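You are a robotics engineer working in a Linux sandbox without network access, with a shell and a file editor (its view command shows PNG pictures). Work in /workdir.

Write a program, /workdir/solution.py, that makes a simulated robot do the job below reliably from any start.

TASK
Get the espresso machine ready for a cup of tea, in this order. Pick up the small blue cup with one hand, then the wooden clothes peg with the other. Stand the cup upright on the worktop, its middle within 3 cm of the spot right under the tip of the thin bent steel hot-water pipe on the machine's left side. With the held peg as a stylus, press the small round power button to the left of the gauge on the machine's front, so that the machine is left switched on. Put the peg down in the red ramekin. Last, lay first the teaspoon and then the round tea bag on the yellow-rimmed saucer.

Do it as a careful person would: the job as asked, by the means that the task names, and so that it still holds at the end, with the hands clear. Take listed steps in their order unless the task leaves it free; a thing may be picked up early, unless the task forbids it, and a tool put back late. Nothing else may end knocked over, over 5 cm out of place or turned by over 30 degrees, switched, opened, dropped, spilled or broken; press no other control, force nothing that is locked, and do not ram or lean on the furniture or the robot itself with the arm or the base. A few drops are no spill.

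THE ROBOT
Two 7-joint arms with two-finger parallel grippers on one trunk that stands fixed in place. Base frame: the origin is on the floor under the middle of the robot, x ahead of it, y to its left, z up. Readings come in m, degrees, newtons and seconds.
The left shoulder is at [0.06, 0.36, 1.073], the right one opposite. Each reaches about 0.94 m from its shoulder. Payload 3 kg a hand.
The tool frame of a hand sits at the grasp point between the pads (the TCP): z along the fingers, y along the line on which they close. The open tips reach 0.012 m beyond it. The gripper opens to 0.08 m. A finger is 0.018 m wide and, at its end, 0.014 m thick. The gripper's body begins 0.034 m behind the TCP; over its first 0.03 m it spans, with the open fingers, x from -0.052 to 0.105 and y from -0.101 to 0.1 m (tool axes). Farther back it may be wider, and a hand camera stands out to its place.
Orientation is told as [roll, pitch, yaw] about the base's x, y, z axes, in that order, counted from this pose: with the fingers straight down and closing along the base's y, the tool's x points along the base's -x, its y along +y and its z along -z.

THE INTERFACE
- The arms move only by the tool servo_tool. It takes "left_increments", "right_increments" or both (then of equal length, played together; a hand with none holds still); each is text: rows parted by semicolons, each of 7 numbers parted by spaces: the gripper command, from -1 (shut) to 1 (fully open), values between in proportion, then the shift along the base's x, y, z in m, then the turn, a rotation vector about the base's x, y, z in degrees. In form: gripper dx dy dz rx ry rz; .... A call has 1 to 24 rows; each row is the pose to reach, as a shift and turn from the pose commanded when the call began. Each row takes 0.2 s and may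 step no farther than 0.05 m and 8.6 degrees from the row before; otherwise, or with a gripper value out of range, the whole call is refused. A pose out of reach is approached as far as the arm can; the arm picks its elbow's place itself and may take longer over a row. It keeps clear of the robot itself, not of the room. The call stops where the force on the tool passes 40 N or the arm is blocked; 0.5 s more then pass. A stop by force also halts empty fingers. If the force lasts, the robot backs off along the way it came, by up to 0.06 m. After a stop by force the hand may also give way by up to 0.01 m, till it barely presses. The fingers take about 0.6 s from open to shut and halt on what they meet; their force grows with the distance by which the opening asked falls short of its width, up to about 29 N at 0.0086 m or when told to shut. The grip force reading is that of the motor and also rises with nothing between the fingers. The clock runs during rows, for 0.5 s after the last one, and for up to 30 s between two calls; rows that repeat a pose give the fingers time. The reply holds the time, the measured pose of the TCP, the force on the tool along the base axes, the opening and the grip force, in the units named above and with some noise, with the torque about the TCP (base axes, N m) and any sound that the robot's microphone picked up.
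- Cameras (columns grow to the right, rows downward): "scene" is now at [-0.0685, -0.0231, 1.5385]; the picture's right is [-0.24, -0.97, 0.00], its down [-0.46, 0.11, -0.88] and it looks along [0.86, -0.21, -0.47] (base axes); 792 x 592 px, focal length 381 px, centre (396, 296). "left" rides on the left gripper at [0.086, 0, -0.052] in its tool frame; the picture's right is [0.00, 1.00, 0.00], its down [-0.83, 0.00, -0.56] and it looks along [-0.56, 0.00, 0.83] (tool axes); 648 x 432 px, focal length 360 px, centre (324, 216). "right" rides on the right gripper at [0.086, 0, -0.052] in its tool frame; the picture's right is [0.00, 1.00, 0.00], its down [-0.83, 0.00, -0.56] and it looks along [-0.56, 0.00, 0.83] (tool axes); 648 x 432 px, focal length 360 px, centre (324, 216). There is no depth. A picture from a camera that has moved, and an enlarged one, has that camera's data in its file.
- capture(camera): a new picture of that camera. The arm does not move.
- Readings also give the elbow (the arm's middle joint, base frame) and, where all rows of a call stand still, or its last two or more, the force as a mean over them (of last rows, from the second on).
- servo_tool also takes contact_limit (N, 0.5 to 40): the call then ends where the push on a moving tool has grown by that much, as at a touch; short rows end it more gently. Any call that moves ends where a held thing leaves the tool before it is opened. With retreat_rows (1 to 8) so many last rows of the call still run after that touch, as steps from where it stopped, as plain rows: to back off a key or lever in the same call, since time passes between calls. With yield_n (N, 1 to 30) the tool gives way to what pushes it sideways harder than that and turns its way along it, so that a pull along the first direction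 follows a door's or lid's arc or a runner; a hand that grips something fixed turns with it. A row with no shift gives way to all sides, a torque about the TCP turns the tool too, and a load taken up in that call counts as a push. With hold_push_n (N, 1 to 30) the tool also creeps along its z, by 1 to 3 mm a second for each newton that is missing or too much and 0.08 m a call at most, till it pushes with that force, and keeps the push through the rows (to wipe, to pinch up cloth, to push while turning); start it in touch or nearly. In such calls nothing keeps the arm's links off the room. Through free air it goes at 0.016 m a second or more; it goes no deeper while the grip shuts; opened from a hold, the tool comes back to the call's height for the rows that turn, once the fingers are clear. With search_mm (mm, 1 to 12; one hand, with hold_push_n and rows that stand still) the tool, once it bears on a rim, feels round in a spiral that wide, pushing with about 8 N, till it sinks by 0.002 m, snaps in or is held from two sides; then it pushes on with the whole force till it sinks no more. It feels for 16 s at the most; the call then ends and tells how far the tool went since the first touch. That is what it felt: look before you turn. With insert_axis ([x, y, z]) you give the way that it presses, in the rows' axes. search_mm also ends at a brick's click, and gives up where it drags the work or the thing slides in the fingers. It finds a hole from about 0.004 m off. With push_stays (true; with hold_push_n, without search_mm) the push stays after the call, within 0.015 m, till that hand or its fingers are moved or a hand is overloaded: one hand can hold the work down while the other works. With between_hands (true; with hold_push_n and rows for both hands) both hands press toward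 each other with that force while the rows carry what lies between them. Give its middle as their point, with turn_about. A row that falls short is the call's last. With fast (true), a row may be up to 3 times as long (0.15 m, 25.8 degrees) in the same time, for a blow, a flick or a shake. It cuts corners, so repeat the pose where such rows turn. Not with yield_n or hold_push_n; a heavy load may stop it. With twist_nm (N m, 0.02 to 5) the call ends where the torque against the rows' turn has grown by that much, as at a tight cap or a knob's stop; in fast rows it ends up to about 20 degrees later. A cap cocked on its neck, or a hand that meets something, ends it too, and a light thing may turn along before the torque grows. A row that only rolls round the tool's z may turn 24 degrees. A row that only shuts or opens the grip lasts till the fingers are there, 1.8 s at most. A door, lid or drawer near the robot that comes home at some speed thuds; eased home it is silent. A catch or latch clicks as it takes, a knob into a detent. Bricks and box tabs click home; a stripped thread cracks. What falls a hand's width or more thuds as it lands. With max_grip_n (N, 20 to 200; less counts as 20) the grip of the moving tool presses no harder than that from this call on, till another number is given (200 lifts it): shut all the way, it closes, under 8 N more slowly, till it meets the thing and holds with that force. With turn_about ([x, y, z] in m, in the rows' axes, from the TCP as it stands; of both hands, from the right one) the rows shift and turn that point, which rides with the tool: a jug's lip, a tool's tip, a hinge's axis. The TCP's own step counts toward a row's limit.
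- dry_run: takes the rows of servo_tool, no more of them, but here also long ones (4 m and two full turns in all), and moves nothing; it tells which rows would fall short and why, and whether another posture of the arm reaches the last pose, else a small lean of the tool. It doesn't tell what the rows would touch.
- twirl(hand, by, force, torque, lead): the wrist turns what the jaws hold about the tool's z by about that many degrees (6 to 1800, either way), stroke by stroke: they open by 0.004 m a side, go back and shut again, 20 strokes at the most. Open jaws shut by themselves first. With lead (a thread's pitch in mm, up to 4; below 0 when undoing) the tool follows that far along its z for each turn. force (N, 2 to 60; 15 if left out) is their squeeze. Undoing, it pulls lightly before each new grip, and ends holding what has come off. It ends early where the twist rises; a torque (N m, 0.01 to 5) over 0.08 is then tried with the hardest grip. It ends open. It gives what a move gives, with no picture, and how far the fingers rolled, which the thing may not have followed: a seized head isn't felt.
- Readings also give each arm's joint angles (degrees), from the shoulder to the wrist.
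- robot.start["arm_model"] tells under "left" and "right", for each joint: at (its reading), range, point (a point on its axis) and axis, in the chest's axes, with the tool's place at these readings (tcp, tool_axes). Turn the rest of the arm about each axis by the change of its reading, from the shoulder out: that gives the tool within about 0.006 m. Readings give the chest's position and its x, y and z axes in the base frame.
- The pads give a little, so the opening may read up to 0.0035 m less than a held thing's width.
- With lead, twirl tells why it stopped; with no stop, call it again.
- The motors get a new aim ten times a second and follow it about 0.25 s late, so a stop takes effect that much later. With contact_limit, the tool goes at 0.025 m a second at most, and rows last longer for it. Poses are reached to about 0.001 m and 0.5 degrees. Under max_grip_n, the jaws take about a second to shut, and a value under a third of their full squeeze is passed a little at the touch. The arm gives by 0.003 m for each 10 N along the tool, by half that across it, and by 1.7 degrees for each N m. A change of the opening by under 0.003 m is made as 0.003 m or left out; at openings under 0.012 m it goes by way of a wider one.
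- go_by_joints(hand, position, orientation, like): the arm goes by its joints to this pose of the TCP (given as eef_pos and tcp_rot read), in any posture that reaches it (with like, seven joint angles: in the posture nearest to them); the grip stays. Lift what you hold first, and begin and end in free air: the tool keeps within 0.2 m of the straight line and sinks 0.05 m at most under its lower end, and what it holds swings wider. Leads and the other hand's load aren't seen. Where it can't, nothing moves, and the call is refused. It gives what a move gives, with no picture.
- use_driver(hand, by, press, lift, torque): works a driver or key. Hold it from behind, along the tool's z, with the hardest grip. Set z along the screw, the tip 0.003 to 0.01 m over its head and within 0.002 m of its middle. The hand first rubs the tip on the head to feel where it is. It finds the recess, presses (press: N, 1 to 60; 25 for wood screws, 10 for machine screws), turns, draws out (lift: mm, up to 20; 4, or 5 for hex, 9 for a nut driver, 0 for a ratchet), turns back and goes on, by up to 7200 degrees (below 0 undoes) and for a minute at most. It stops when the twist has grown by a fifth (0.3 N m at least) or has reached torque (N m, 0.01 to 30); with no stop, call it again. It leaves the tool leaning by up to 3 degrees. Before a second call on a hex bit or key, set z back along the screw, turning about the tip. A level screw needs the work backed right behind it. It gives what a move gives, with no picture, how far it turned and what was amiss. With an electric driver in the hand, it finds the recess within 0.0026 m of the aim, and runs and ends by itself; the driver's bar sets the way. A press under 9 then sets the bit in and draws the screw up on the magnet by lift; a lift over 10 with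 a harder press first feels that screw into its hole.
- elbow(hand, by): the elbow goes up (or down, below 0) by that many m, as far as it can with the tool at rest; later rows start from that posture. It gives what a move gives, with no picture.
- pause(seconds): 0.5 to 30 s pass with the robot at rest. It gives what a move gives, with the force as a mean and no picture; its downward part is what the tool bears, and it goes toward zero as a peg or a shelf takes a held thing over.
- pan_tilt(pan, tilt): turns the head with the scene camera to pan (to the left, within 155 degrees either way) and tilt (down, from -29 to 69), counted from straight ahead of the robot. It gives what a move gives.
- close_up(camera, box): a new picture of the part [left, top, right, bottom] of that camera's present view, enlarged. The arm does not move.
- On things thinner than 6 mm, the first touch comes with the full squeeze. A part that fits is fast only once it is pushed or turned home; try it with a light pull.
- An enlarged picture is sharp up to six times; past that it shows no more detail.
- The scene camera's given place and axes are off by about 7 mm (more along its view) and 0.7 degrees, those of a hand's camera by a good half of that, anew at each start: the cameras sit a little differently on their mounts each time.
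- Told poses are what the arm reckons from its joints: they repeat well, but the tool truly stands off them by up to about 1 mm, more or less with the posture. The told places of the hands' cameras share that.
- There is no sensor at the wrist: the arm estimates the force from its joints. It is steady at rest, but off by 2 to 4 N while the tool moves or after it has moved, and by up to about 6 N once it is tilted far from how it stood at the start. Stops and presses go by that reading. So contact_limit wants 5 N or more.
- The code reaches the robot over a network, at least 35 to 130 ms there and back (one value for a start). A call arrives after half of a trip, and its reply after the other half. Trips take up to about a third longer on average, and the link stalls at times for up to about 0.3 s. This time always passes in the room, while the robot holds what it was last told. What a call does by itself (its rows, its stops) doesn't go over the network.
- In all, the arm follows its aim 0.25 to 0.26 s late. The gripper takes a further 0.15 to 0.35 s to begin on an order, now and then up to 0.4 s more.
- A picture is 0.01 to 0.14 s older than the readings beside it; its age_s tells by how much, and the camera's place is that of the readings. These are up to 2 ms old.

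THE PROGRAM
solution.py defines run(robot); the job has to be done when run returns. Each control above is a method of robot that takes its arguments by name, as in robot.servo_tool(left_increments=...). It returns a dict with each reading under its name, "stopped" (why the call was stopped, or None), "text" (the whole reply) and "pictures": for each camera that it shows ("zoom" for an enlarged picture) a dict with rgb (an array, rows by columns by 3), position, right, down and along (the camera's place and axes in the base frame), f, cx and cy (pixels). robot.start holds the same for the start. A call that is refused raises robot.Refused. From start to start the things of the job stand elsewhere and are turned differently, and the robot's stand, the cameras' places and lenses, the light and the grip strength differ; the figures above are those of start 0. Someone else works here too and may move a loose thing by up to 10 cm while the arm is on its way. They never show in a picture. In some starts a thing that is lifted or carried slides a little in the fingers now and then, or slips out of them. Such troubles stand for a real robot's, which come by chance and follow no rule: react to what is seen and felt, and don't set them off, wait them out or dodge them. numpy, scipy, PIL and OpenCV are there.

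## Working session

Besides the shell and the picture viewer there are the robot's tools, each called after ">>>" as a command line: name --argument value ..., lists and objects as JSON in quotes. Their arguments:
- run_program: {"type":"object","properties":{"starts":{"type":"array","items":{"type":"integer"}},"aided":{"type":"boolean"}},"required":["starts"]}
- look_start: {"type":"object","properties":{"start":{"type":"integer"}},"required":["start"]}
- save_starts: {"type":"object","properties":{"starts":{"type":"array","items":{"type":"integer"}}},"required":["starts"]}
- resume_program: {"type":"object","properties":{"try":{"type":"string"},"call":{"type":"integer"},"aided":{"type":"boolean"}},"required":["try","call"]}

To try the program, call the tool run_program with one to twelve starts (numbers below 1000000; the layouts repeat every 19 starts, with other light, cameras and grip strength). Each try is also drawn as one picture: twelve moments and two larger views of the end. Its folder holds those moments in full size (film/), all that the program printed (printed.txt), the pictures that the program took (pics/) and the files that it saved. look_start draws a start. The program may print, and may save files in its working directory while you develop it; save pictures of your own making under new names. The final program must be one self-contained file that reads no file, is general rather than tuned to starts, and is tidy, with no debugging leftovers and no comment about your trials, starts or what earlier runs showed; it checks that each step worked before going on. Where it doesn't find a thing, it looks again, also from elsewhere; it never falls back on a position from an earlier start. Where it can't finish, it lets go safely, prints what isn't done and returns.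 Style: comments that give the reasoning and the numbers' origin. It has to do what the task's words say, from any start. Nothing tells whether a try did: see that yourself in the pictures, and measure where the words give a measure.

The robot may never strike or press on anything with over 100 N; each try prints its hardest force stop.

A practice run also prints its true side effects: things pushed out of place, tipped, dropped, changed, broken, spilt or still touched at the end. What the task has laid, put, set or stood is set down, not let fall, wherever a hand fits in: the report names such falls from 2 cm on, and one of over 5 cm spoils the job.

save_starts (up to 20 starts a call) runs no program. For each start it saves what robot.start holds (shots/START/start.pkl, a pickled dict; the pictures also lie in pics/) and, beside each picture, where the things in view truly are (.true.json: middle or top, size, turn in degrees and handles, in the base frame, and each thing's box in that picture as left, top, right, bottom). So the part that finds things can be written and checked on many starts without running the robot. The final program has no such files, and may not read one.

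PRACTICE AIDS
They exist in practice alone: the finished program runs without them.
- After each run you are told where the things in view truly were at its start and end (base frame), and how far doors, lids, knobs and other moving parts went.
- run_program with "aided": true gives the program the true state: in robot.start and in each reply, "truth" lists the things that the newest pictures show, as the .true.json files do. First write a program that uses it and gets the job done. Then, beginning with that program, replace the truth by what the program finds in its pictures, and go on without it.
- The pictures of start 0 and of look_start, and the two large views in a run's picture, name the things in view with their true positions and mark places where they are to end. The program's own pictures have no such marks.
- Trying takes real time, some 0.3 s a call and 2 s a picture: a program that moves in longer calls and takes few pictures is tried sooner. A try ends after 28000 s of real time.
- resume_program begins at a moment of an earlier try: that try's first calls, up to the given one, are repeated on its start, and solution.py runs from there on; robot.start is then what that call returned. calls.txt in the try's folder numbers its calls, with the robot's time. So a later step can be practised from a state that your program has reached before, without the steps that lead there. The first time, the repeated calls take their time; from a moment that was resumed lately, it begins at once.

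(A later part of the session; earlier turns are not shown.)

```bash
cd /workdir; cat src/p0*.py src/p1*.py src/p2*.py
```

```text
"""Get the espresso machine ready for a cup of tea.

The right hand takes the cup, the spoon and the tea bag, the left hand the peg. Everything is
found with the hand cameras, and looked at again from close by just before it is touched. The
things stand at the end of the arms' reach, in a corner beside a tall cabinet, so every grasp,
view and way is searched for with a model of the arms and of what was seen.

Lengths are in m and angles in rad. A pose is a place and a matrix whose columns are its axes.
"""
from collections import namedtuple
from functools import partial

import cv2
import numpy as np
from scipy import ndimage, optimize
from scipy.sparse.csgraph import dijkstra
from scipy.spatial import cKDTree
from scipy.spatial.transform import Rotation

# Heights, sizes and shapes, as measured in pictures of the kitchen and the things. Where they
# stand is not assumed: that is found anew each time.
WORKTOP = 0.92
WALL_UNITS = 1.62                     # underside of the cupboards over the worktop
CUP_RADIUS, CUP_HEIGHT, CUP_HANDLE = 0.029, 0.058, 0.064   # the handle's end, from the axis
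RAMEKIN_RADIUS, RAMEKIN_HEIGHT = 0.042, 0.045
RAMEKIN_FLOOR, RAMEKIN_FLOOR_RADIUS = 0.006, 0.031
SAUCER_RADIUS, SAUCER_HEIGHT = 0.07, 0.019
SAUCER_FLOOR, SAUCER_FLOOR_RADIUS = 0.006, 0.04
HOB_HEIGHT = 0.008
HEIGHTS = {"hob": HOB_HEIGHT, "saucer": SAUCER_HEIGHT, "ramekin": RAMEKIN_HEIGHT}
PROFILES = {                          # the hollow things' heights at these radii
    "saucer": ([SAUCER_FLOOR_RADIUS, SAUCER_RADIUS], [SAUCER_FLOOR, SAUCER_HEIGHT - 0.002]),
    "ramekin": ([RAMEKIN_FLOOR_RADIUS, 0.036, RAMEKIN_RADIUS], [RAMEKIN_FLOOR, RAMEKIN_HEIGHT, RAMEKIN_HEIGHT]),
}
PEG_HALF, PEG_RADIUS = 0.051, 0.0065
SPOON_HALF = 0.07
BAG_RADIUS = 0.023

# The machine's frame: the origin lies midway between the faces of its two buttons, x runs to the
# right along its front, y into it and z up.
PANEL_HEIGHT = WORKTOP + 0.283
BUTTON = np.array([-0.045, 0.0, 0.0])
GAUGE = np.array([0.0, 0.002, 0.005])
LAMP = np.array([-0.045, 0.005, 0.02])
PIPE_TIP = np.array([-0.135, 0.042, -0.16])
MACHINE_PARTS = {                     # boxes as x, y and z ranges
    "panel": [(-0.08, 0.08, 0.005, 0.25, -0.045, 0.045)],
    "machine": [(-0.082, 0.082, 0.003, 0.3, -0.3, -0.239),       # drip tray
                (-0.082, 0.082, 0.12, 0.3, -0.3, 0.0),           # column
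                (-0.05, 0.05, 0.015, 0.12, -0.138, -0.04),       # brew group
                (-0.016, 0.03, -0.078, 0.02, -0.13, -0.066),     # its handle and lever
                (-0.107, -0.07, 0.065, 0.103, -0.018, 0.018),    # dial
                (-0.141, -0.129, 0.036, 0.048, -0.165, -0.093),  # pipe
                (-0.135, -0.07, 0.036, 0.05, -0.103, -0.043)],
}

# Tool frame: the hand camera's place and axes as specified, and the corners of the open fingers'
# pads as measured. The mount's error is specified as about 4 mm, most along the view, and 0.4 degrees.
CAMERA_AT = np.array([0.086, 0.0, -0.052])
CAMERA_AXES = np.array([[0.0, -0.827, -0.562], [1.0, 0.0, 0.0], [0.0, -0.562, 0.827]])
PAD_CORNERS = np.array([[0.009, -0.0495, -0.0042], [0.009, 0.0495, -0.0042]])
MOUNT_ERROR = np.array([0.0022, 0.0022, 0.005, 0.005, 0.005, 0.005])     # shift and turn
FULL_OPENING = 0.08


class Setback(Exception):
    """Something went wrong that another try may mend."""


# ---------------------------------------------------------------- geometry

UP = np.array([0.0, 0.0, 1.0])
HOME = np.diag([-1.0, 1.0, -1.0])    # tool axes at roll = pitch = yaw = 0


def column(values):
    """Adds an axis, so that a stack of numbers scales a stack of vectors."""
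    return np.asarray(values)[..., None]


def sign(values):
    """Like np.sign, but never 0."""
    return np.where(values < 0, -1.0, 1.0)


def unit(v):
    return v / np.linalg.norm(v, axis=-1, keepdims=True)


def heading(angle):
    """Level unit vector(s) at this angle (rad) from the base's x."""
    angle = np.asarray(angle, float)
    return np.stack([np.cos(angle), np.sin(angle), 0 * angle], -1)


def bearing(v):
    return np.arctan2(v[..., 1], v[..., 0])


def ring(radius, z, count):
    return radius * heading(evenly(count)) + z * UP


def evenly(count, whole=2 * np.pi):
    return np.arange(count) * whole / count


def grid(*ranges):
    """All combinations of values from the ranges, as rows."""
    return np.stack(np.meshgrid(*ranges, indexing="ij"), -1).reshape(-1, len(ranges))


def wrap(angle):
    return (angle + np.pi) % (2 * np.pi) - np.pi


def turn(axis, angle):
    """Rotation matrices about unit axes; both may be stacks."""
    return Rotation.from_rotvec(np.asarray(axis, float) * np.asarray(angle)[..., None]).as_matrix()


def apply(R, v):
    return np.einsum("...ij,...j->...i", R, v)


def inverse(R):
    return np.swapaxes(R, -1, -2)


def tool_axes(z, y):
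    """Tool orientation with the fingers along z that close as nearly along y as can be."""
    z, y = np.broadcast_arrays(unit(z), y)
    x = unit(np.cross(y, z))
    return np.stack([x, np.cross(z, x), z], -1)


def placed(pose, points):
    """Points given in a frame (origin, axes), or in a stack of frames, in the frame's parent."""
    origin, axes = pose
    return origin[..., None, :] + points @ inverse(axes)


def only(poses):
    """The pose in a stack of one."""
    return poses[0][0], poses[1][0]


def stack_of(pose):
    return pose[0][None], pose[1][None]


def compose(outer, inner):
    return outer[0] + apply(outer[1], inner[0]), outer[1] @ inner[1]


def undo(pose):
    return -apply(inverse(pose[1]), pose[0]), inverse(pose[1])


def level_pose(place, yaw, rise=0.0):
    """The frame at place whose x points toward yaw and rises by that angle; its y stays level."""
    ahead, c, s = heading(yaw), column(np.cos(rise)), column(np.sin(rise))
    return np.asarray(place, float), np.stack([c * ahead + s * UP, heading(yaw + np.pi / 2), c * UP - s * ahead], -1)


def spread(a, b):
    """The level distance between places."""
    return np.hypot(a[..., 0] - b[..., 0], a[..., 1] - b[..., 1])


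def between(start, end, step=0.025):
    """Poses along the straight way from start to end (stacks alike), the last one included.
    A turn counts by what it moves the wrist, 0.2 m behind the fingers."""
    spin = Rotation.from_matrix(end[1] @ inverse(start[1])).as_rotvec()
    length = max(np.linalg.norm(end[0] - start[0], axis=-1).max(), 0.2 * np.linalg.norm(spin, axis=-1).max())
    count = int(length / step) + 1
    return [(start[0] + (end[0] - start[0]) * k / count, turn(spin, k / count) @ start[1])
            for k in range(1, count + 1)]


def balls(*rows):
    """Spheres as rows of x, y, z, radius, from (centre, radius) pairs."""
    return np.array([[*centre, radius] for centre, radius in rows], float).reshape(-1, 4)


def block(centre, half, yaw=0.0, round_by=0.0):
    """An upright box, widened all round by round_by; with no width it is a cylinder."""
    return [*centre, *half, yaw, round_by]


def post(place, radius, top):
    """A cylinder that reaches down into the worktop."""
    return block([place[0], place[1], top - 0.5], [0, 0, 0.5], 0.0, radius)


def distance(blocks, points):
    """Distance of each point to the nearest block, below 0 inside."""
    x, y, z = np.moveaxis(points.astype(np.float32), -1, 0)
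    nearest = np.full(x.shape, 9.0, np.float32)
    for cx, cy, cz, hx, hy, hz, yaw, round_by in np.asarray(blocks, np.float32).reshape(-1, 8):
        c, s = np.cos(yaw), np.sin(yaw)
        u = np.abs(c * (x - cx) + s * (y - cy)) - hx
        v = np.abs(c * (y - cy) - s * (x - cx)) - hy
        nearest = np.minimum(nearest, corner(corner(u, v) - round_by, np.abs(z - cz) - hz))
    return nearest


def corner(a, b):
    """Signed distance to the quadrant a, b <= 0."""
    return np.sqrt(np.maximum(a, 0) ** 2 + np.maximum(b, 0) ** 2) + np.minimum(np.maximum(a, b), 0)


class Chain:
    """Kinematics and outline of one arm, from the robot's own arm model. Works on stacks of postures."""

    def __init__(self, start, side):
        model = start["arm_model"][side]
        chest = np.array(start["chest position"])
        self.rest = np.radians(model["at"])
        # Narrower than the joints' ranges: the elbow stays up, is stretched at 27 degrees, and the
        # hand doesn't fold back on the arm.
        low, high = np.array(model["range"]).T
        self.low = np.radians(np.maximum(low, [-120, -88, -360, 27, -360, -360, -360]))
        self.high = np.radians(np.minimum(high, [120, 88, 360, 156, 360, 160, 360]))
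        self.points = np.array(model["point"]) + chest
        self.axes = unit(np.array(model["axis"]))
        self.tcp = np.array(model["tcp"]) + chest
        self.tool = Rotation.from_matrix(np.array(model["tool_axes"]).T).as_matrix()
        self.shoulder = self.points[0]
        self.mirror = 1.0 if side == "right" else -1.0
        self.cross = np.array([np.cross(np.eye(3), axis) for axis in self.axes])
        self.shells = self._shells()

    def _shells(self):
        """Spheres round each link, by the joint that turns it, measured in pictures of the arm.
        Those of the links are 0.01 m too large, since the arm may settle a few degrees off a posture."""
        shoulder, elbow, wrist, flange = self.points[[0, 3, 4, 6]]
        _, _, upper, hinge, fore, inward, z = self.axes * self.mirror
        offset = flange - 0.107 * z - wrist
        links = {
            2: balls(*[(shoulder + upper * d, 0.075) for d in (0.08, 0.16, 0.24)],
                     *[(elbow + hinge * d, 0.075) for d in (-0.05, 0.05)]),
            4: balls(*[(wrist - fore * back + inward * out, r) for back, out, r in (
                (0.31, 0, 0.072), (0.25, 0, 0.07), (0.2, 0.025, 0.066), (0.15, 0.065, 0.053),
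                (0.1, 0.085, 0.05), (0.05, 0.088, 0.054), (0, 0.08, 0.066))]),
            5: balls((wrist + inward * 0.01, 0.067), (wrist + offset / 2, 0.06),
                     *[(wrist + offset + z * d, 0.058) for d in (-0.04, 0.0, 0.04)]),
        }
        hand = balls(
            *[((x, y, -0.045), 0.013) for x in (-0.01, 0.01) for y in np.linspace(-0.09, 0.09, 8)],
            *[((0, y, z), 0.026) for z in (-0.063, -0.093) for y in np.linspace(-0.08, 0.08, 5)],
            ((-0.04, 0, -0.055), 0.02), ((-0.04, 0, -0.072), 0.02),             # box on the back
            ((0.09, 0, -0.066), 0.024), ((0.055, 0, -0.085), 0.014),            # camera and stalk
            ((0, 0, -0.135), 0.05), ((0, 0.07 * self.mirror, -0.118), 0.022),   # flange and cable
            *[((0, -y * self.mirror, -0.128), 0.027) for y in (0.05, 0.076)])   # guiding grip
        hand[:, :3] = self.tcp + hand[:, :3] @ self.tool.T
        return {**links, 6: hand}

    def frames(self, q):
        """How each link has turned and shifted from the rest posture."""
        R, t, frames = np.eye(3), np.zeros(3), []
        for j in range(7):
            a, K = (q[..., j] - self.rest[j])[..., None, None], self.cross[j]
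            T = np.eye(3) + np.sin(a) * K + (1 - np.cos(a)) * (K @ K)
            t = t + apply(R, self.points[j] - T @ self.points[j])
            R = R @ T
            frames.append((R, t))
        return frames

    def pose(self, q):
        R, t = self.frames(q)[-1]
        return R @ self.tcp + t, R @ self.tool

    def solve(self, p, R, q, rounds):
        """Least joint motion from q toward the poses, as the robot's own servo picks it.
        Returns the postures and their miss in m, with 1 rad counted as 0.3 m. The steps are
        damped and kept under 0.4 rad, so that they stay sound near a stretched arm."""
        for done in range(rounds + 1):
            frames = self.frames(q)
            at = frames[-1][0] @ self.tcp + frames[-1][1]
            rest = Rotation.from_matrix(R @ inverse(frames[-1][0] @ self.tool)).as_rotvec()
            miss = np.concatenate([p - at, 0.3 * rest], -1)
            if done == rounds:
                return q, np.linalg.norm(miss, axis=-1)
            axes = np.stack([T @ a for (T, _), a in zip(frames, self.axes)], 1)
            arms = at[:, None] - np.stack([T @ c + t for (T, t), c in zip(frames, self.points)], 1)
            Jt = np.concatenate([np.cross(axes, arms), 0.3 * axes], -1)
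            step = (Jt @ np.linalg.solve(inverse(Jt) @ Jt + 2e-5 * np.eye(6), miss[..., None]))[..., 0]
            step /= np.maximum(1, np.abs(step).max(-1, keepdims=True) / 0.4)
            q = np.clip(q + step, self.low, self.high)

    def freedom(self, q):
        """Angle left to the nearest joint limit."""
        return np.minimum(q - self.low, self.high - q).min(-1)

    def outline(self, q, extra):
        """Centres and radii of the arm's spheres; the extra ones (tool frame) come last."""
        frames = self.frames(q)
        parts = [(j, shell[:, :3]) for j, shell in self.shells.items()]
        parts.append((6, self.tcp + extra[..., :3] @ self.tool.T))
        centres = [c @ inverse(frames[j][0]) + frames[j][1][:, None] for j, c in parts]
        radii = [s[:, 3] for s in (*self.shells.values(), extra.reshape(-1, *extra.shape[-2:])[0])]
        return np.concatenate(centres, 1), np.concatenate(radii)

    def guesses(self, p, rng):
        """Random postures, elbow up, that point the arm toward the places p."""
        n = len(p)
        q = rng.uniform(self.low, self.high, (n, 7))
        q[:, 1:4] = rng.uniform([-0.5, -1.6, 0.8], [0.8, 1.6, 2.0], (n, 3))
        q[:, 0] = self.mirror * bearing(p - self.shoulder) - 0.6 * q[:, 2]
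        q[:, 5] = rng.uniform(0, 1.6, n)
        return q


def fingers(opening):
    """Spheres round the fingers, which are 0.018 m wide and 0.014 m thick at their ends, in the
    tool frame. The two at the tips come last."""
    shut = balls(*[((0, side * out, z), r)
                   for out, z, r in ((0.017, -0.022, 0.012), (0.007, 0.002, 0.0115)) for side in (-1, 1)])
    return shut + column(column(opening)) / 2 * np.sign(shut) * [0, 1, 0, 0]
# ---------------------------------------------------------------- pictures

class Picture:
    """A picture with its camera, corrected by the mount error (shift and turn in camera axes).
    The parts of it that lie behind the spheres in hidden are left out of every match."""

    def __init__(self, shot, mount, hidden=()):
        self.shot, self.hidden, self.cache = shot, hidden, {}
        self.rgb, self.f, self.middle = shot["rgb"], shot["f"], np.array([shot["cx"], shot["cy"]])
        self.correct(mount)

    def correct(self, mount):
        told = np.stack([self.shot["right"], self.shot["down"], self.shot["along"]], -1)
        self.position = np.asarray(self.shot["position"]) + told @ mount[:3]
        self.axes = told @ turn(mount[3:], 1.0)

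    def project(self, points):
        local = (points - self.position) @ self.axes
        return self.middle + self.f * local[..., :2] / np.maximum(local[..., 2:], 1e-3)

    def sight(self, places):
        """Unit vectors from places toward the camera."""
        return unit(self.position - places)

    def layers(self, blur):
        """Logarithms of red, green, blue and of the grain, so that their differences don't depend
        on light and colour cast. 12 grey levels are added to keep the noise of dark parts down.
        The blur (pixels) is rounded to a few steps, so that the layers can be used again."""
        blur = 0.7 * 1.5 ** max(0, round(np.log(blur / 0.7) / np.log(1.5)))
        if blur not in self.cache:
            colours = np.log(cv2.GaussianBlur(np.asarray(self.rgb, np.float32), (0, 0), 0.7) + 12)
            grain = ndimage.gaussian_gradient_magnitude(colours.mean(2), 0.7)
            layers = cv2.GaussianBlur(np.dstack([colours, np.log(grain + 0.02)]), (0, 0), blur)
            covered = np.zeros(layers.shape[:2], np.uint8)
            for *centre, radius in self.hidden:
                ray = centre - self.position
                if ray @ self.axes[:, 2] > radius + 0.01:
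                    rim = placed((np.array(centre), tool_axes(ray, self.axes[:, 0])), ring(radius, 0, 12))
                    cv2.fillConvexPoly(covered, np.clip(self.project(rim), -9999, 9999).astype(np.int32), 1)
            layers[covered > 0] = np.nan
            self.cache[blur] = layers
        return self.cache[blur]

    def votes(self, edges, poses, slack, retint=None):
        """How well each edge shows, from -1 to 1, with the model at each of the poses; nan where it
        is out of sight. The two sides of an edge are compared at the distance slack from it.
        retint(places, tints) may fit the tints to the places where the edges come to lie."""
        size = np.linalg.norm(poses[0].mean(0) - self.position) / self.f     # of a pixel there
        slack = max(slack, 1.2 * size)
        layers = self.layers(0.4 * slack / size)
        step = np.minimum(slack, edges[:, 6:7]) * edges[:, 3:6]
        points = np.r_[edges[:, :3] - step, edges[:, :3] + slack * edges[:, 3:6]]
        points = np.c_[points, np.ones(len(points))].T.astype(np.float32)
        cx, cy = self.middle - 0.5            # OpenCV counts from the middle of the first pixel
        camera = np.array([[self.f, 0, cx], [0, self.f, cy], [0, 0, 1]]) @ self.axes.T
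        views = camera @ np.concatenate([poses[1], column(poses[0] - self.position)], -1)
        u, v, depth = (views.reshape(-1, 4).astype(np.float32) @ points).reshape(len(views), 3, -1).transpose(1, 0, 2)
        depth = np.maximum(depth, 1e-3)
        seen = cv2.remap(layers, u / depth, v / depth, cv2.INTER_LINEAR, borderValue=(np.nan,) * 4)
        inside, outside = np.split(seen, 2, 1)
        tints = edges[:, 7:].astype(np.float32)
        tints = retint(placed(poses, edges[:, :3]), tints) if retint else tints
        return np.tanh(np.einsum("...c,...c", inside - outside, tints))

    def match(self, edges, poses, slack, retint=None):
        """The mean vote for each pose. Up to a third of the edges may be out of sight at no cost."""
        scores = []
        for first in range(0, len(poses[0]), 2000):       # in batches that cv2.remap takes
            votes = self.votes(edges, [part[first:first + 2000] for part in poses], slack, retint)
            seen = np.isfinite(votes)
            scores.append(np.where(seen, votes, 0).sum(1) / np.maximum(seen.sum(1), 2 * len(edges) / 3))
        return np.concatenate(scores)


def pad_corners(picture, corners):
    """Where each open finger's dark pad juts into the light finger: a wedge that shows against any
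    background. Returns the two pixels and how well they match. The windows searched allow for
    three times the mount's usual error."""
    grey = np.log(picture.rgb.mean(2, dtype=np.float32) + 8)
    y, x = np.mgrid[-14:15, -14:15]
    maps = []
    for side, guess in zip((1, -1), picture.project(corners)):
        wedge = np.clip(0.85 * side * x - 0.52 * np.abs(y) + 0.5, 0, 1).astype(np.float32)
        match = np.pad(cv2.matchTemplate(grey, -wedge, cv2.TM_CCOEFF_NORMED), 14)
        match[:, np.abs(np.arange(match.shape[1]) - guess[0]) > 80] = 0
        match[np.abs(np.arange(match.shape[0]) - guess[1]) > 55] = 0
        maps.append(match)
    # The camera hardly rolls on its mount, so both corners lie within a few rows of each other.
    row = sum(ndimage.maximum_filter1d(m.max(1), 9) for m in maps).argmax()
    pixels, quality = [], 1.0
    for match in maps:
        band = match[row - 5:row + 6]
        i, j = np.unravel_index(band.argmax(), band.shape)
        pixels.append([j + 0.5, row - 5 + i + 0.5])
        quality = min(quality, band[i, j])
    return np.array(pixels), quality


def calibrate(pads, panels=(), machine=(0, 0, 0)):
    """The likeliest mount error, given its usual size, and the machine's x, y and yaw. pads is a
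    shot, the pads' corners and their pixels; panels are shots with the pixels of the two buttons.
    The pads are near and the buttons far, which tells the camera's shift from its turn. A corner
    is located to about 1.5 pixels, and a button, fitted with the whole panel, to 0.5."""

    def miss(values):
        mount, (x, y, yaw) = values[:6] * MOUNT_ERROR, values[6:]
        buttons = placed(level_pose([x, y, PANEL_HEIGHT], yaw), np.array([BUTTON, -BUTTON]))
        misses = [(Picture(pads[0], mount).project(pads[1]) - pads[2]) / 1.5]
        misses += [(Picture(shot, mount).project(buttons) - pixels) / 0.5 for shot, pixels in panels]
        return np.r_[values[:6], np.concatenate(misses).ravel()]
    values = optimize.least_squares(miss, np.r_[np.zeros(6), machine]).x
    return values[:6] * MOUNT_ERROR, level_pose([*values[6:8], PANEL_HEIGHT], values[8])
```

```bash
cd /workdir; cat src/p3*.py src/p4*.py
```

```text
# ---------------------------------------------------------------- finding things

# A thing is found by its edges. An edge is a point in the thing's frame, the way out of the thing,
# how far in there is room to look, and a tint: weights on the layers that give 1 for a clear step.
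# A model gives a thing's edges for a line of sight, the unit vector from it to the camera. The
# divisors of the tints are the steps measured at the faintest edges of each kind.
LIGHTER = np.array([1, 1, 1, 0]) / 0.9
BLUER = np.array([-1, 0, 1, 0]) / 0.2
REDDER = np.array([1, -0.5, -0.5, 0]) / 0.25
YELLOWER = np.array([0.5, 0.5, -1, 0]) / 0.1
TANNER = np.array([-0.4, 1.4, -1, 0]) / 0.12      # yellower, where red counts for nothing
GRAINIER = np.array([0, 0, 0, 1]) / 0.6
X, Y = np.eye(3)[:2]


def edges_at(points, outward, depth, tint):
    return np.concatenate([np.broadcast_to(part, (len(points), size))
                           for part, size in ((points, 3), (outward, 3), (column(depth), 1), (tint, 4))], 1)


def straight(first, last, count, outward, depth, tint):
    return edges_at(np.linspace(first, last, count), outward, depth, tint)


def vessel_edges(foot, wall, inside, height, tint, sight):
    """A cup or ramekin, white inside and tinted outside, from its radii. The steeper the sight,
    the more of the opening shows and the less of the wall; an edge is left out where what lies
    beside it shows too narrow to be sampled."""
    across = heading(bearing(sight) + np.pi / 2)
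    front = heading(bearing(sight) + np.linspace(-1.1, 1.1, 9))
    down = sight[2] * front - np.hypot(*sight[:2]) * UP
    edges = [edges_at(inside * front + height * UP, -down, 0.01, tint)]
    if sight[2] > 0.2:
        back = heading(bearing(sight) + np.linspace(1.5, 2 * np.pi - 1.5, 12))
        edges.append(edges_at(inside * back + height * UP, unit(back + 0.5 * UP), 0.01, LIGHTER / 2 - tint / 2))
    if sight[2] < 0.97:
        edges.append(edges_at(foot * front + 0.002 * UP, down, 0.01, tint))
    if sight[2] < 0.85:
        top = height - 0.005 - 0.015 * np.tan(np.arcsin(sight[2]))
        edges += [straight(wall * side + 0.008 * UP, wall * side + top * UP, 6, side, 0.01, tint)
                  for side in (across, -across)]
    return np.concatenate(edges)


def cup_edges(sight):
    return vessel_edges(0.0275, CUP_RADIUS, 0.026, CUP_HEIGHT, BLUER, sight)


def handle_edges():
    """The cup's handle is a loop 0.008 m wide; its upper bow shows from above."""
    bow = np.array([[0.034, 0, 0.05], [0.041, 0, 0.05], [0.048, 0, 0.049], [0.055, 0, 0.046], [0.06, 0, 0.04]])
    tint = LIGHTER / 2 + BLUER / 2
    return np.concatenate([edges_at(bow + 0.0045 * side, side, 0.004, tint) for side in (Y, -Y)])


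def ramekin_edges(sight):
    return vessel_edges(0.0395, 0.0415, 0.039, RAMEKIN_HEIGHT, REDDER, sight)


def saucer_edges(sight):
    """Light against the worktop, with a yellow band 0.004 m wide."""
    return np.r_[edges_at(ring(SAUCER_RADIUS, 0.015, 32), ring(1, 0, 32), 0.01, LIGHTER),
                 edges_at(ring(SAUCER_RADIUS - 0.004, 0.016, 16), -ring(1, 0, 16), 0.002, YELLOWER)]


def peg_edges(sight, tint=LIGHTER / 2 - BLUER / 2):
    """A rod with round ends. Both ends are taken as alike; either serves as the stylus."""
    across = unit(np.cross(sight, X))
    arc = heading([-0.9, -0.45, 0.45, 0.9]) @ [np.cross(across, sight), across, sight]
    edges = []
    for side in (-1, 1):
        rim = side * 0.0078 * across
        edges += [straight(rim - 0.046 * X, rim + 0.046 * X, 12, side * across, 0.004, tint),
                  edges_at(side * (0.048 * X + 0.007 * arc), side * arc, 0.01, tint)]
    return np.concatenate(edges)


def spoon_edges(sight, tint=LIGHTER):
    """The handle narrows and rises toward the neck; the bowl is an ellipse."""
    along = np.linspace(-0.065, 0.02, 10)
    line = np.c_[along, 0 * along, np.interp(along, [-0.07, -0.02, 0.02], [0.003, 0.01, 0.012])]
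    widths = np.interp(along, [-0.06, 0.02], [0.0048, 0.0025])
    bowl = np.delete(ring(1, 0, 18), 9, 0)
    return np.concatenate([*[edges_at(line + np.outer(widths, side), side, widths, tint) for side in (Y, -Y)],
                           edges_at([[-SPOON_HALF, 0, 0.003]] * 2, -X, 0.01, tint),
                           edges_at([0.0475, 0, 0.008] + bowl * [0.0225, 0.0145, 0], bowl, 0.008, tint)])


def bag_edges(sight, tint=LIGHTER):
    """It is a little oval: 0.049 by 0.04 m."""
    return edges_at(ring(1, 0.005, 24) * [0.0245, 0.02, 1], ring(1, 0, 24), 0.01, tint)


def dial_edges(centre, radius, count, tint):
    around = ring(1, 0, count)[:, [0, 2, 1]]
    return edges_at(centre + radius * around, around, radius, tint)


def panel_edges(sight):
    """On the cream front, the gauge and the buttons are colourless and the unlit brew lamp is dark."""
    return np.r_[dial_edges(GAUGE, 0.0218, 20, -YELLOWER),
                 dial_edges(0.001 * Y + BUTTON, 0.0088, 10, -YELLOWER),
                 dial_edges(0.001 * Y - BUTTON, 0.0088, 10, -YELLOWER),
                 dial_edges(LAMP * [-1, 1, 1], 0.0037, 6, -LIGHTER)]


def climb(score, start, steps):
    """Pattern search, with steps that shrink where no neighbour is better; score(tries, share) is
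    told what share of the first steps is left. Returns the best place reached and its score."""
    pattern = grid(*[[0, -step, step] if step else [0] for step in steps])
    for share in 0.5 ** np.arange(5):
        for _ in range(6):
            scores = score(start + share * pattern, share)
            start = start + share * pattern[scores.argmax()]
            if not scores.argmax():
                break
    return start, scores.max()


def poses_of(rows):
    """Level poses from rows of x, y, z, yaw."""
    return level_pose(rows[..., :3], rows[..., 3])


def spot_thing(picture, model, places, yaws, rise=0.0, settle=poses_of, retint=None):
    """Tries a model at all places and yaws, then fits it at the best few that differ; with rise,
    in height too. settle gives the poses for rows of x, y, z, yaw. Returns the best score and pose.
    The first slack spans the places' spacing of 0.004 to 0.005 m; it narrows as the fit does."""
    sights = picture.sight(places + 0.02 * UP)
    # Places that are seen from nearly the same side share one model.
    groups = np.unique(np.round(sights / 0.3), axis=0, return_inverse=True)[1].ravel()
    scores = np.zeros((len(yaws), len(places)))
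    for k, yaw in enumerate(yaws):
        for rows in (groups == group for group in np.unique(groups)):
            edges = model(unit(sights[rows].mean(0)) @ turn(UP, yaw))
            scores[k, rows] = picture.match(edges, settle(np.insert(places[rows], 3, yaw, 1)), 0.005, retint)
    found = [(0.0, None)]
    while len(found) <= 8 and scores.size and scores.max() > 0.2:
        k, i = np.unravel_index(scores.argmax(), scores.shape)
        scores[np.ix_(np.abs(wrap(yaws - yaws[k])) < 1, spread(places, places[i]) < 0.015)] = 0
        edges = model(sights[i] @ turn(UP, yaws[k]))
        best, score = climb(lambda rows, share: picture.match(edges, settle(rows), 0.002 + 0.002 * share, retint),
                            np.r_[places[i], yaws[k]], [0.003, 0.003, rise, 0.05 * (len(yaws) > 1)])
        found.append((score, only(settle(best[None]))))
    return max(found, key=lambda each: each[0])


def border(pictures, first, last, outward, limits):
    """Where the dark worktop ends: the offset of a line beyond which it gets lighter, close by and
    farther off. It is taken from the first of the pictures that shows it."""
    offsets = np.arange(*limits, 0.001)
    edges = straight(np.r_[first, WORKTOP], np.r_[last, WORKTOP], 40, outward, 1, -LIGHTER)
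    poses = level_pose(np.outer(offsets, np.abs(outward)), 0 * offsets)
    for picture in pictures:
        scores = np.mean([picture.match(edges, poses, slack) for slack in (0.002, 0.005, 0.012, 0.025)], 0)
        if scores.max() > 0.6:        # more than half of the line, at all of the slacks
            return offsets[scores.argmax()]
    raise Setback("the worktop's edges are not in sight")


def handle_pose(picture, place):
    """The pose of a cup at this place, or None where its handle doesn't show: one side of it has
    to, from so high up that the cup can't hide it."""
    poses = level_pose(np.tile(place, (90, 1)), evenly(90))
    scores = picture.match(handle_edges(), poses, 0.003)
    return (place, poses[1][scores.argmax()]) if scores.max() > 0.35 and picture.sight(place)[2] > 0.6 else None


def slipped(hold, rows):
    """A hold after slips along the pads (tool x and z) and a swivel between them."""
    return compose((rows[:, [0]] * X + rows[:, [1]] * UP, turn(Y, rows[:, 2])), hold)


def peg_hold(picture, tool, hold):
    """Fits the hold on the peg to a picture from the side, for slips of up to the pads' width.
    The hold stays as it was where less than a third of the peg's outline shows."""
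    place, axes = compose(tool, hold)
    edges = peg_edges(picture.sight(place) @ axes, TANNER)

    def score(rows, share):
        shown = picture.match(edges, compose(tool, slipped(hold, rows)), 0.002 + 0.002 * share)
        return shown - np.linalg.norm(rows * [6, 6, 0.2], axis=1)      # small slips are likelier
    tries = grid(np.arange(-6, 7) * 0.003, np.arange(-6, 7) * 0.003, np.arange(-12, 13) * 0.05)
    best, shown = climb(score, tries[score(tries, 1).argmax()], [0.002, 0.002, 0.03])
    return only(slipped(hold, best[None])) if shown > 0.35 else hold


def lamp_glow(picture, machine):
    """Near 1 where the lamp over the power button is lighter than the panel, near -1 where it is dark."""
    return picture.match(dial_edges(LAMP, 0.0037, 12, 2 * LIGHTER), stack_of(machine), 0.003)[0]


# How the things look on the worktop, the most distinctive first: model, yaws to try, heights of its
# origin and of its top, and the least score. That lies between what the thing and other things get.
Look = namedtuple("Look", "model yaws origin top least")
LOOKS = {
    "saucer": Look(saucer_edges, evenly(1), 0, SAUCER_HEIGHT, 0.65),
    "ramekin": Look(ramekin_edges, evenly(1), 0, RAMEKIN_HEIGHT, 0.5),
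    "cup": Look(cup_edges, evenly(1), 0, CUP_HEIGHT, 0.55),
    "spoon": Look(spoon_edges, evenly(56), 0, 0.008, 0.72),
    "peg": Look(peg_edges, evenly(24, np.pi), PEG_RADIUS, PEG_RADIUS, 0.72),
    "tea bag": Look(bag_edges, evenly(4, np.pi), 0, 0.006, 0.8),
}

# How they look where they are to end: the holder, the tint against it, a pose that they rest in,
# how far from the holder's middle that pose's origin and the edges that count may lie, and the
# least score, halfway between a full and an empty holder's. The peg leans on the rim. The spoon
# counts by its bowl, and the saucer's rim, 0.015 m with the slack, has edges of its own.
Rest = namedtuple("Rest", "holder tint yaws pose reach within least")
RESTS = {
    "peg": Rest("ramekin", TANNER, evenly(48), (np.array([0.017, 0, 0.04]), turn(Y, -0.6)), 0.008, 1, 0.47),
    "spoon": Rest("saucer", GRAINIER, evenly(56), (np.array([-0.0475, 0, 0.013]), turn(Y, 0.1)), 0.045, 0.06, 0.32),
    "tea bag": Rest("saucer", YELLOWER * 1.3, evenly(4, np.pi), (0.007 * UP, np.eye(3)), 0.04, 0.06, 0.62),
}


def spot_resting(picture, name, middle):
    """The pose of a thing in or on its holder, which stands at middle, or None."""
    rest = RESTS[name]

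    def model(sight):
        edges = LOOKS[name].model(sight @ rest.pose[1], rest.tint)
        return np.c_[placed(rest.pose, edges[:, :3]), edges[:, 3:6] @ rest.pose[1].T, edges[:, 6:]]

    def retint(places, tints, beyond=LIGHTER):
        out = column(spread(places, middle)) - rest.within
        return np.where(out < 0, tints, np.where(out < 0.015, np.nan, beyond))
    places = middle + grid(np.arange(-12, 13) * 0.004, np.arange(-12, 13) * 0.004, [0])
    pose = spot_thing(picture, model, places[spread(places, middle) <= rest.reach], rest.yaws, retint=retint)[1]
    if pose is None or spread(pose[0], middle) > rest.reach + 0.008:
        return None
    # What sticks out over the worktop helps to find the pose, but only what is on the holder decides.
    edges = model(picture.sight(pose[0]) @ pose[1])
    score = picture.match(edges, stack_of(pose), 0.004, partial(retint, beyond=np.nan))[0]
    return compose(pose, rest.pose) if score > rest.least else None
# ---------------------------------------------------------------- the arms

# Spheres round each thing that is carried, in its own frame: x runs toward the cup's handle, the
# peg's head and the spoon's bowl; the origin is on the peg's axis and under the other things.
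SHAPES = {
    "cup": balls(*[((*0.016 * heading(a)[:2], z), 0.015) for a in evenly(6) for z in (0.015, 0.043)],
                 ((0.04, 0, 0.033), 0.014), ((CUP_HANDLE - 0.011, 0, 0.035), 0.012)),
    "peg": balls(*[((x, 0, 0), 0.008) for x in np.linspace(-0.044, 0.044, 8)]),
    "spoon": balls(*[((x, 0, 0.007), 0.007) for x in np.linspace(-0.064, 0.064, 9)],
                   ((0.047, 0.008, 0.007), 0.007), ((0.047, -0.008, 0.007), 0.007)),
    "tea bag": balls(*[((*0.011 * heading(a)[:2], 0.008), 0.008) for a in evenly(6)]),
}
UNDERSIDE = {"cup": 0.0, "peg": PEG_RADIUS, "spoon": 0.0, "tea bag": 0.0}      # below the origin
# The flat things' lower outlines, as places along them and heights there, and where they balance.
KEELS = {
    "peg": (np.linspace(-0.048, 0.048, 17), -PEG_RADIUS, 0.0),
    "spoon": (np.linspace(-0.07, 0.07, 15), np.array([0, 2, 3, 5, 6, 8, 8, 9, 9, 10, 5, 1, 0, 2, 8]) / 1000, 0.01),
    "tea bag": (np.linspace(-0.02, 0.02, 5), np.array([3, 0, 0, 0, 3]) / 1000, 0.0),
}
# The openings that tell that a thing is between the shut fingers. A spoon on its edge leaves 0.001 m.
HELD = {"cup": (0.045, 0.064), "peg": (0.005, 0.018), "spoon": (0.0007, 0.016), "tea bag": (0.0007, 0.03)}
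# The openings that set it free. The folded tea bag springs back to as much as 0.049 m.
FREED = {"cup": FULL_OPENING, "peg": 0.03, "spoon": 0.022, "tea bag": 0.056}


def loaded(opening, name, hold):
    """Spheres round the fingers and round a thing that has the pose hold in the tool frame."""
    shape = SHAPES[name]
    centres = placed(hold, shape[:, :3])
    load = np.concatenate([centres, np.broadcast_to(shape[:, 3:], (*centres.shape[:-1], 1))], -1)
    own = fingers(opening)
    return np.concatenate([np.broadcast_to(own, (*load.shape[:-2], 4, 4)), load], -2)


class Rig:
    """The robot and its newest readings."""

    def __init__(self, robot):
        self.robot, self.readings = robot, robot.start

    def call(self, control, **arguments):
        try:
            reply = getattr(self.robot, control)(**arguments)
        except self.robot.Refused as refusal:
            raise Setback(f"{control} was refused: {refusal}") from refusal
        if "left_eef_pos" in reply:
            self.readings = reply
        return reply


class Arm:
    """One arm: its moves, its gripper and what that holds."""

    def __init__(self, rig, side):
        self.rig, self.side = rig, side
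        self.chain = Chain(rig.readings, side)
        self.mount = np.zeros(6)
        self.asked = FULL_OPENING
        self.load = self.hold = None

    @property
    def q(self):
        return np.radians(self.rig.readings[self.side + "_joint angles"])

    @property
    def opening(self):
        return self.rig.readings[self.side + "_opening"]

    @property
    def pose(self):
        readings = self.rig.readings
        axes = Rotation.from_euler("xyz", readings[self.side + "_tcp_rot"], degrees=True).as_matrix()
        return np.array(readings[self.side + "_eef_pos"]), axes @ HOME

    def holds(self):
        low, high = HELD[self.load]
        return low < self.opening < high

    def extra(self):
        """Spheres round the fingers and their load, in the tool frame."""
        return loaded(self.opening, self.load, self.hold) if self.load else fingers(self.opening)

    def spheres(self, q=None):
        return self.chain.outline(np.atleast_2d(self.q if q is None else q), self.extra())

    def servo(self, steps, **options):
        """Plays rows of (shift, turn in degrees); returns why they were stopped, or None."""
        grip = 2 * self.asked / FULL_OPENING - 1
        rows = "; ".join(" ".join(f"{v:.5f}" for v in (grip, *step)) for step in steps)
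        return self.rig.call("servo_tool", **{self.side + "_increments": rows}, **options)["stopped"]

    def line(self, pose, step=0.025, **options):
        """Goes straight to a pose by at most step and 5 degrees in each row of 0.2 s; a call takes 24."""
        p, R = self.pose
        whole = np.r_[pose[0] - p, Rotation.from_matrix(pose[1] @ R.T).as_rotvec(degrees=True)]
        count = min(24, int(max(np.linalg.norm(whole[:3]) / step, np.linalg.norm(whole[3:]) / 5)) + 1)
        return self.servo(np.arange(1, count + 1)[:, None] / count * whole, **options)

    def hop(self, q):
        """Goes to a posture along a straight line in the joint angles. Where go_by_joints refuses
        that, the servo leads the tool along the same way."""
        places, axes = self.chain.pose(np.linspace(self.q, q, 25))
        angles = Rotation.from_matrix(axes[-1] @ HOME).as_euler("xyz", degrees=True)
        try:
            return self.rig.call("go_by_joints", hand=self.side, position=places[-1].tolist(),
                                 orientation=angles.tolist(), like=np.degrees(q).tolist())["stopped"]
        except Setback:
            p, R = self.pose
            return self.servo(np.c_[places - p, Rotation.from_matrix(axes @ R.T).as_rotvec(degrees=True)][1:])

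    def grip(self, opening):
        """Sets the opening and waits: the fingers begin up to 0.75 s late and take up to 0.6 s,
        which four rows and the call's own last 0.5 s cover."""
        if abs(opening - self.asked) > 0.001:
            self.asked = opening
            self.servo(np.zeros((4, 6)))
```

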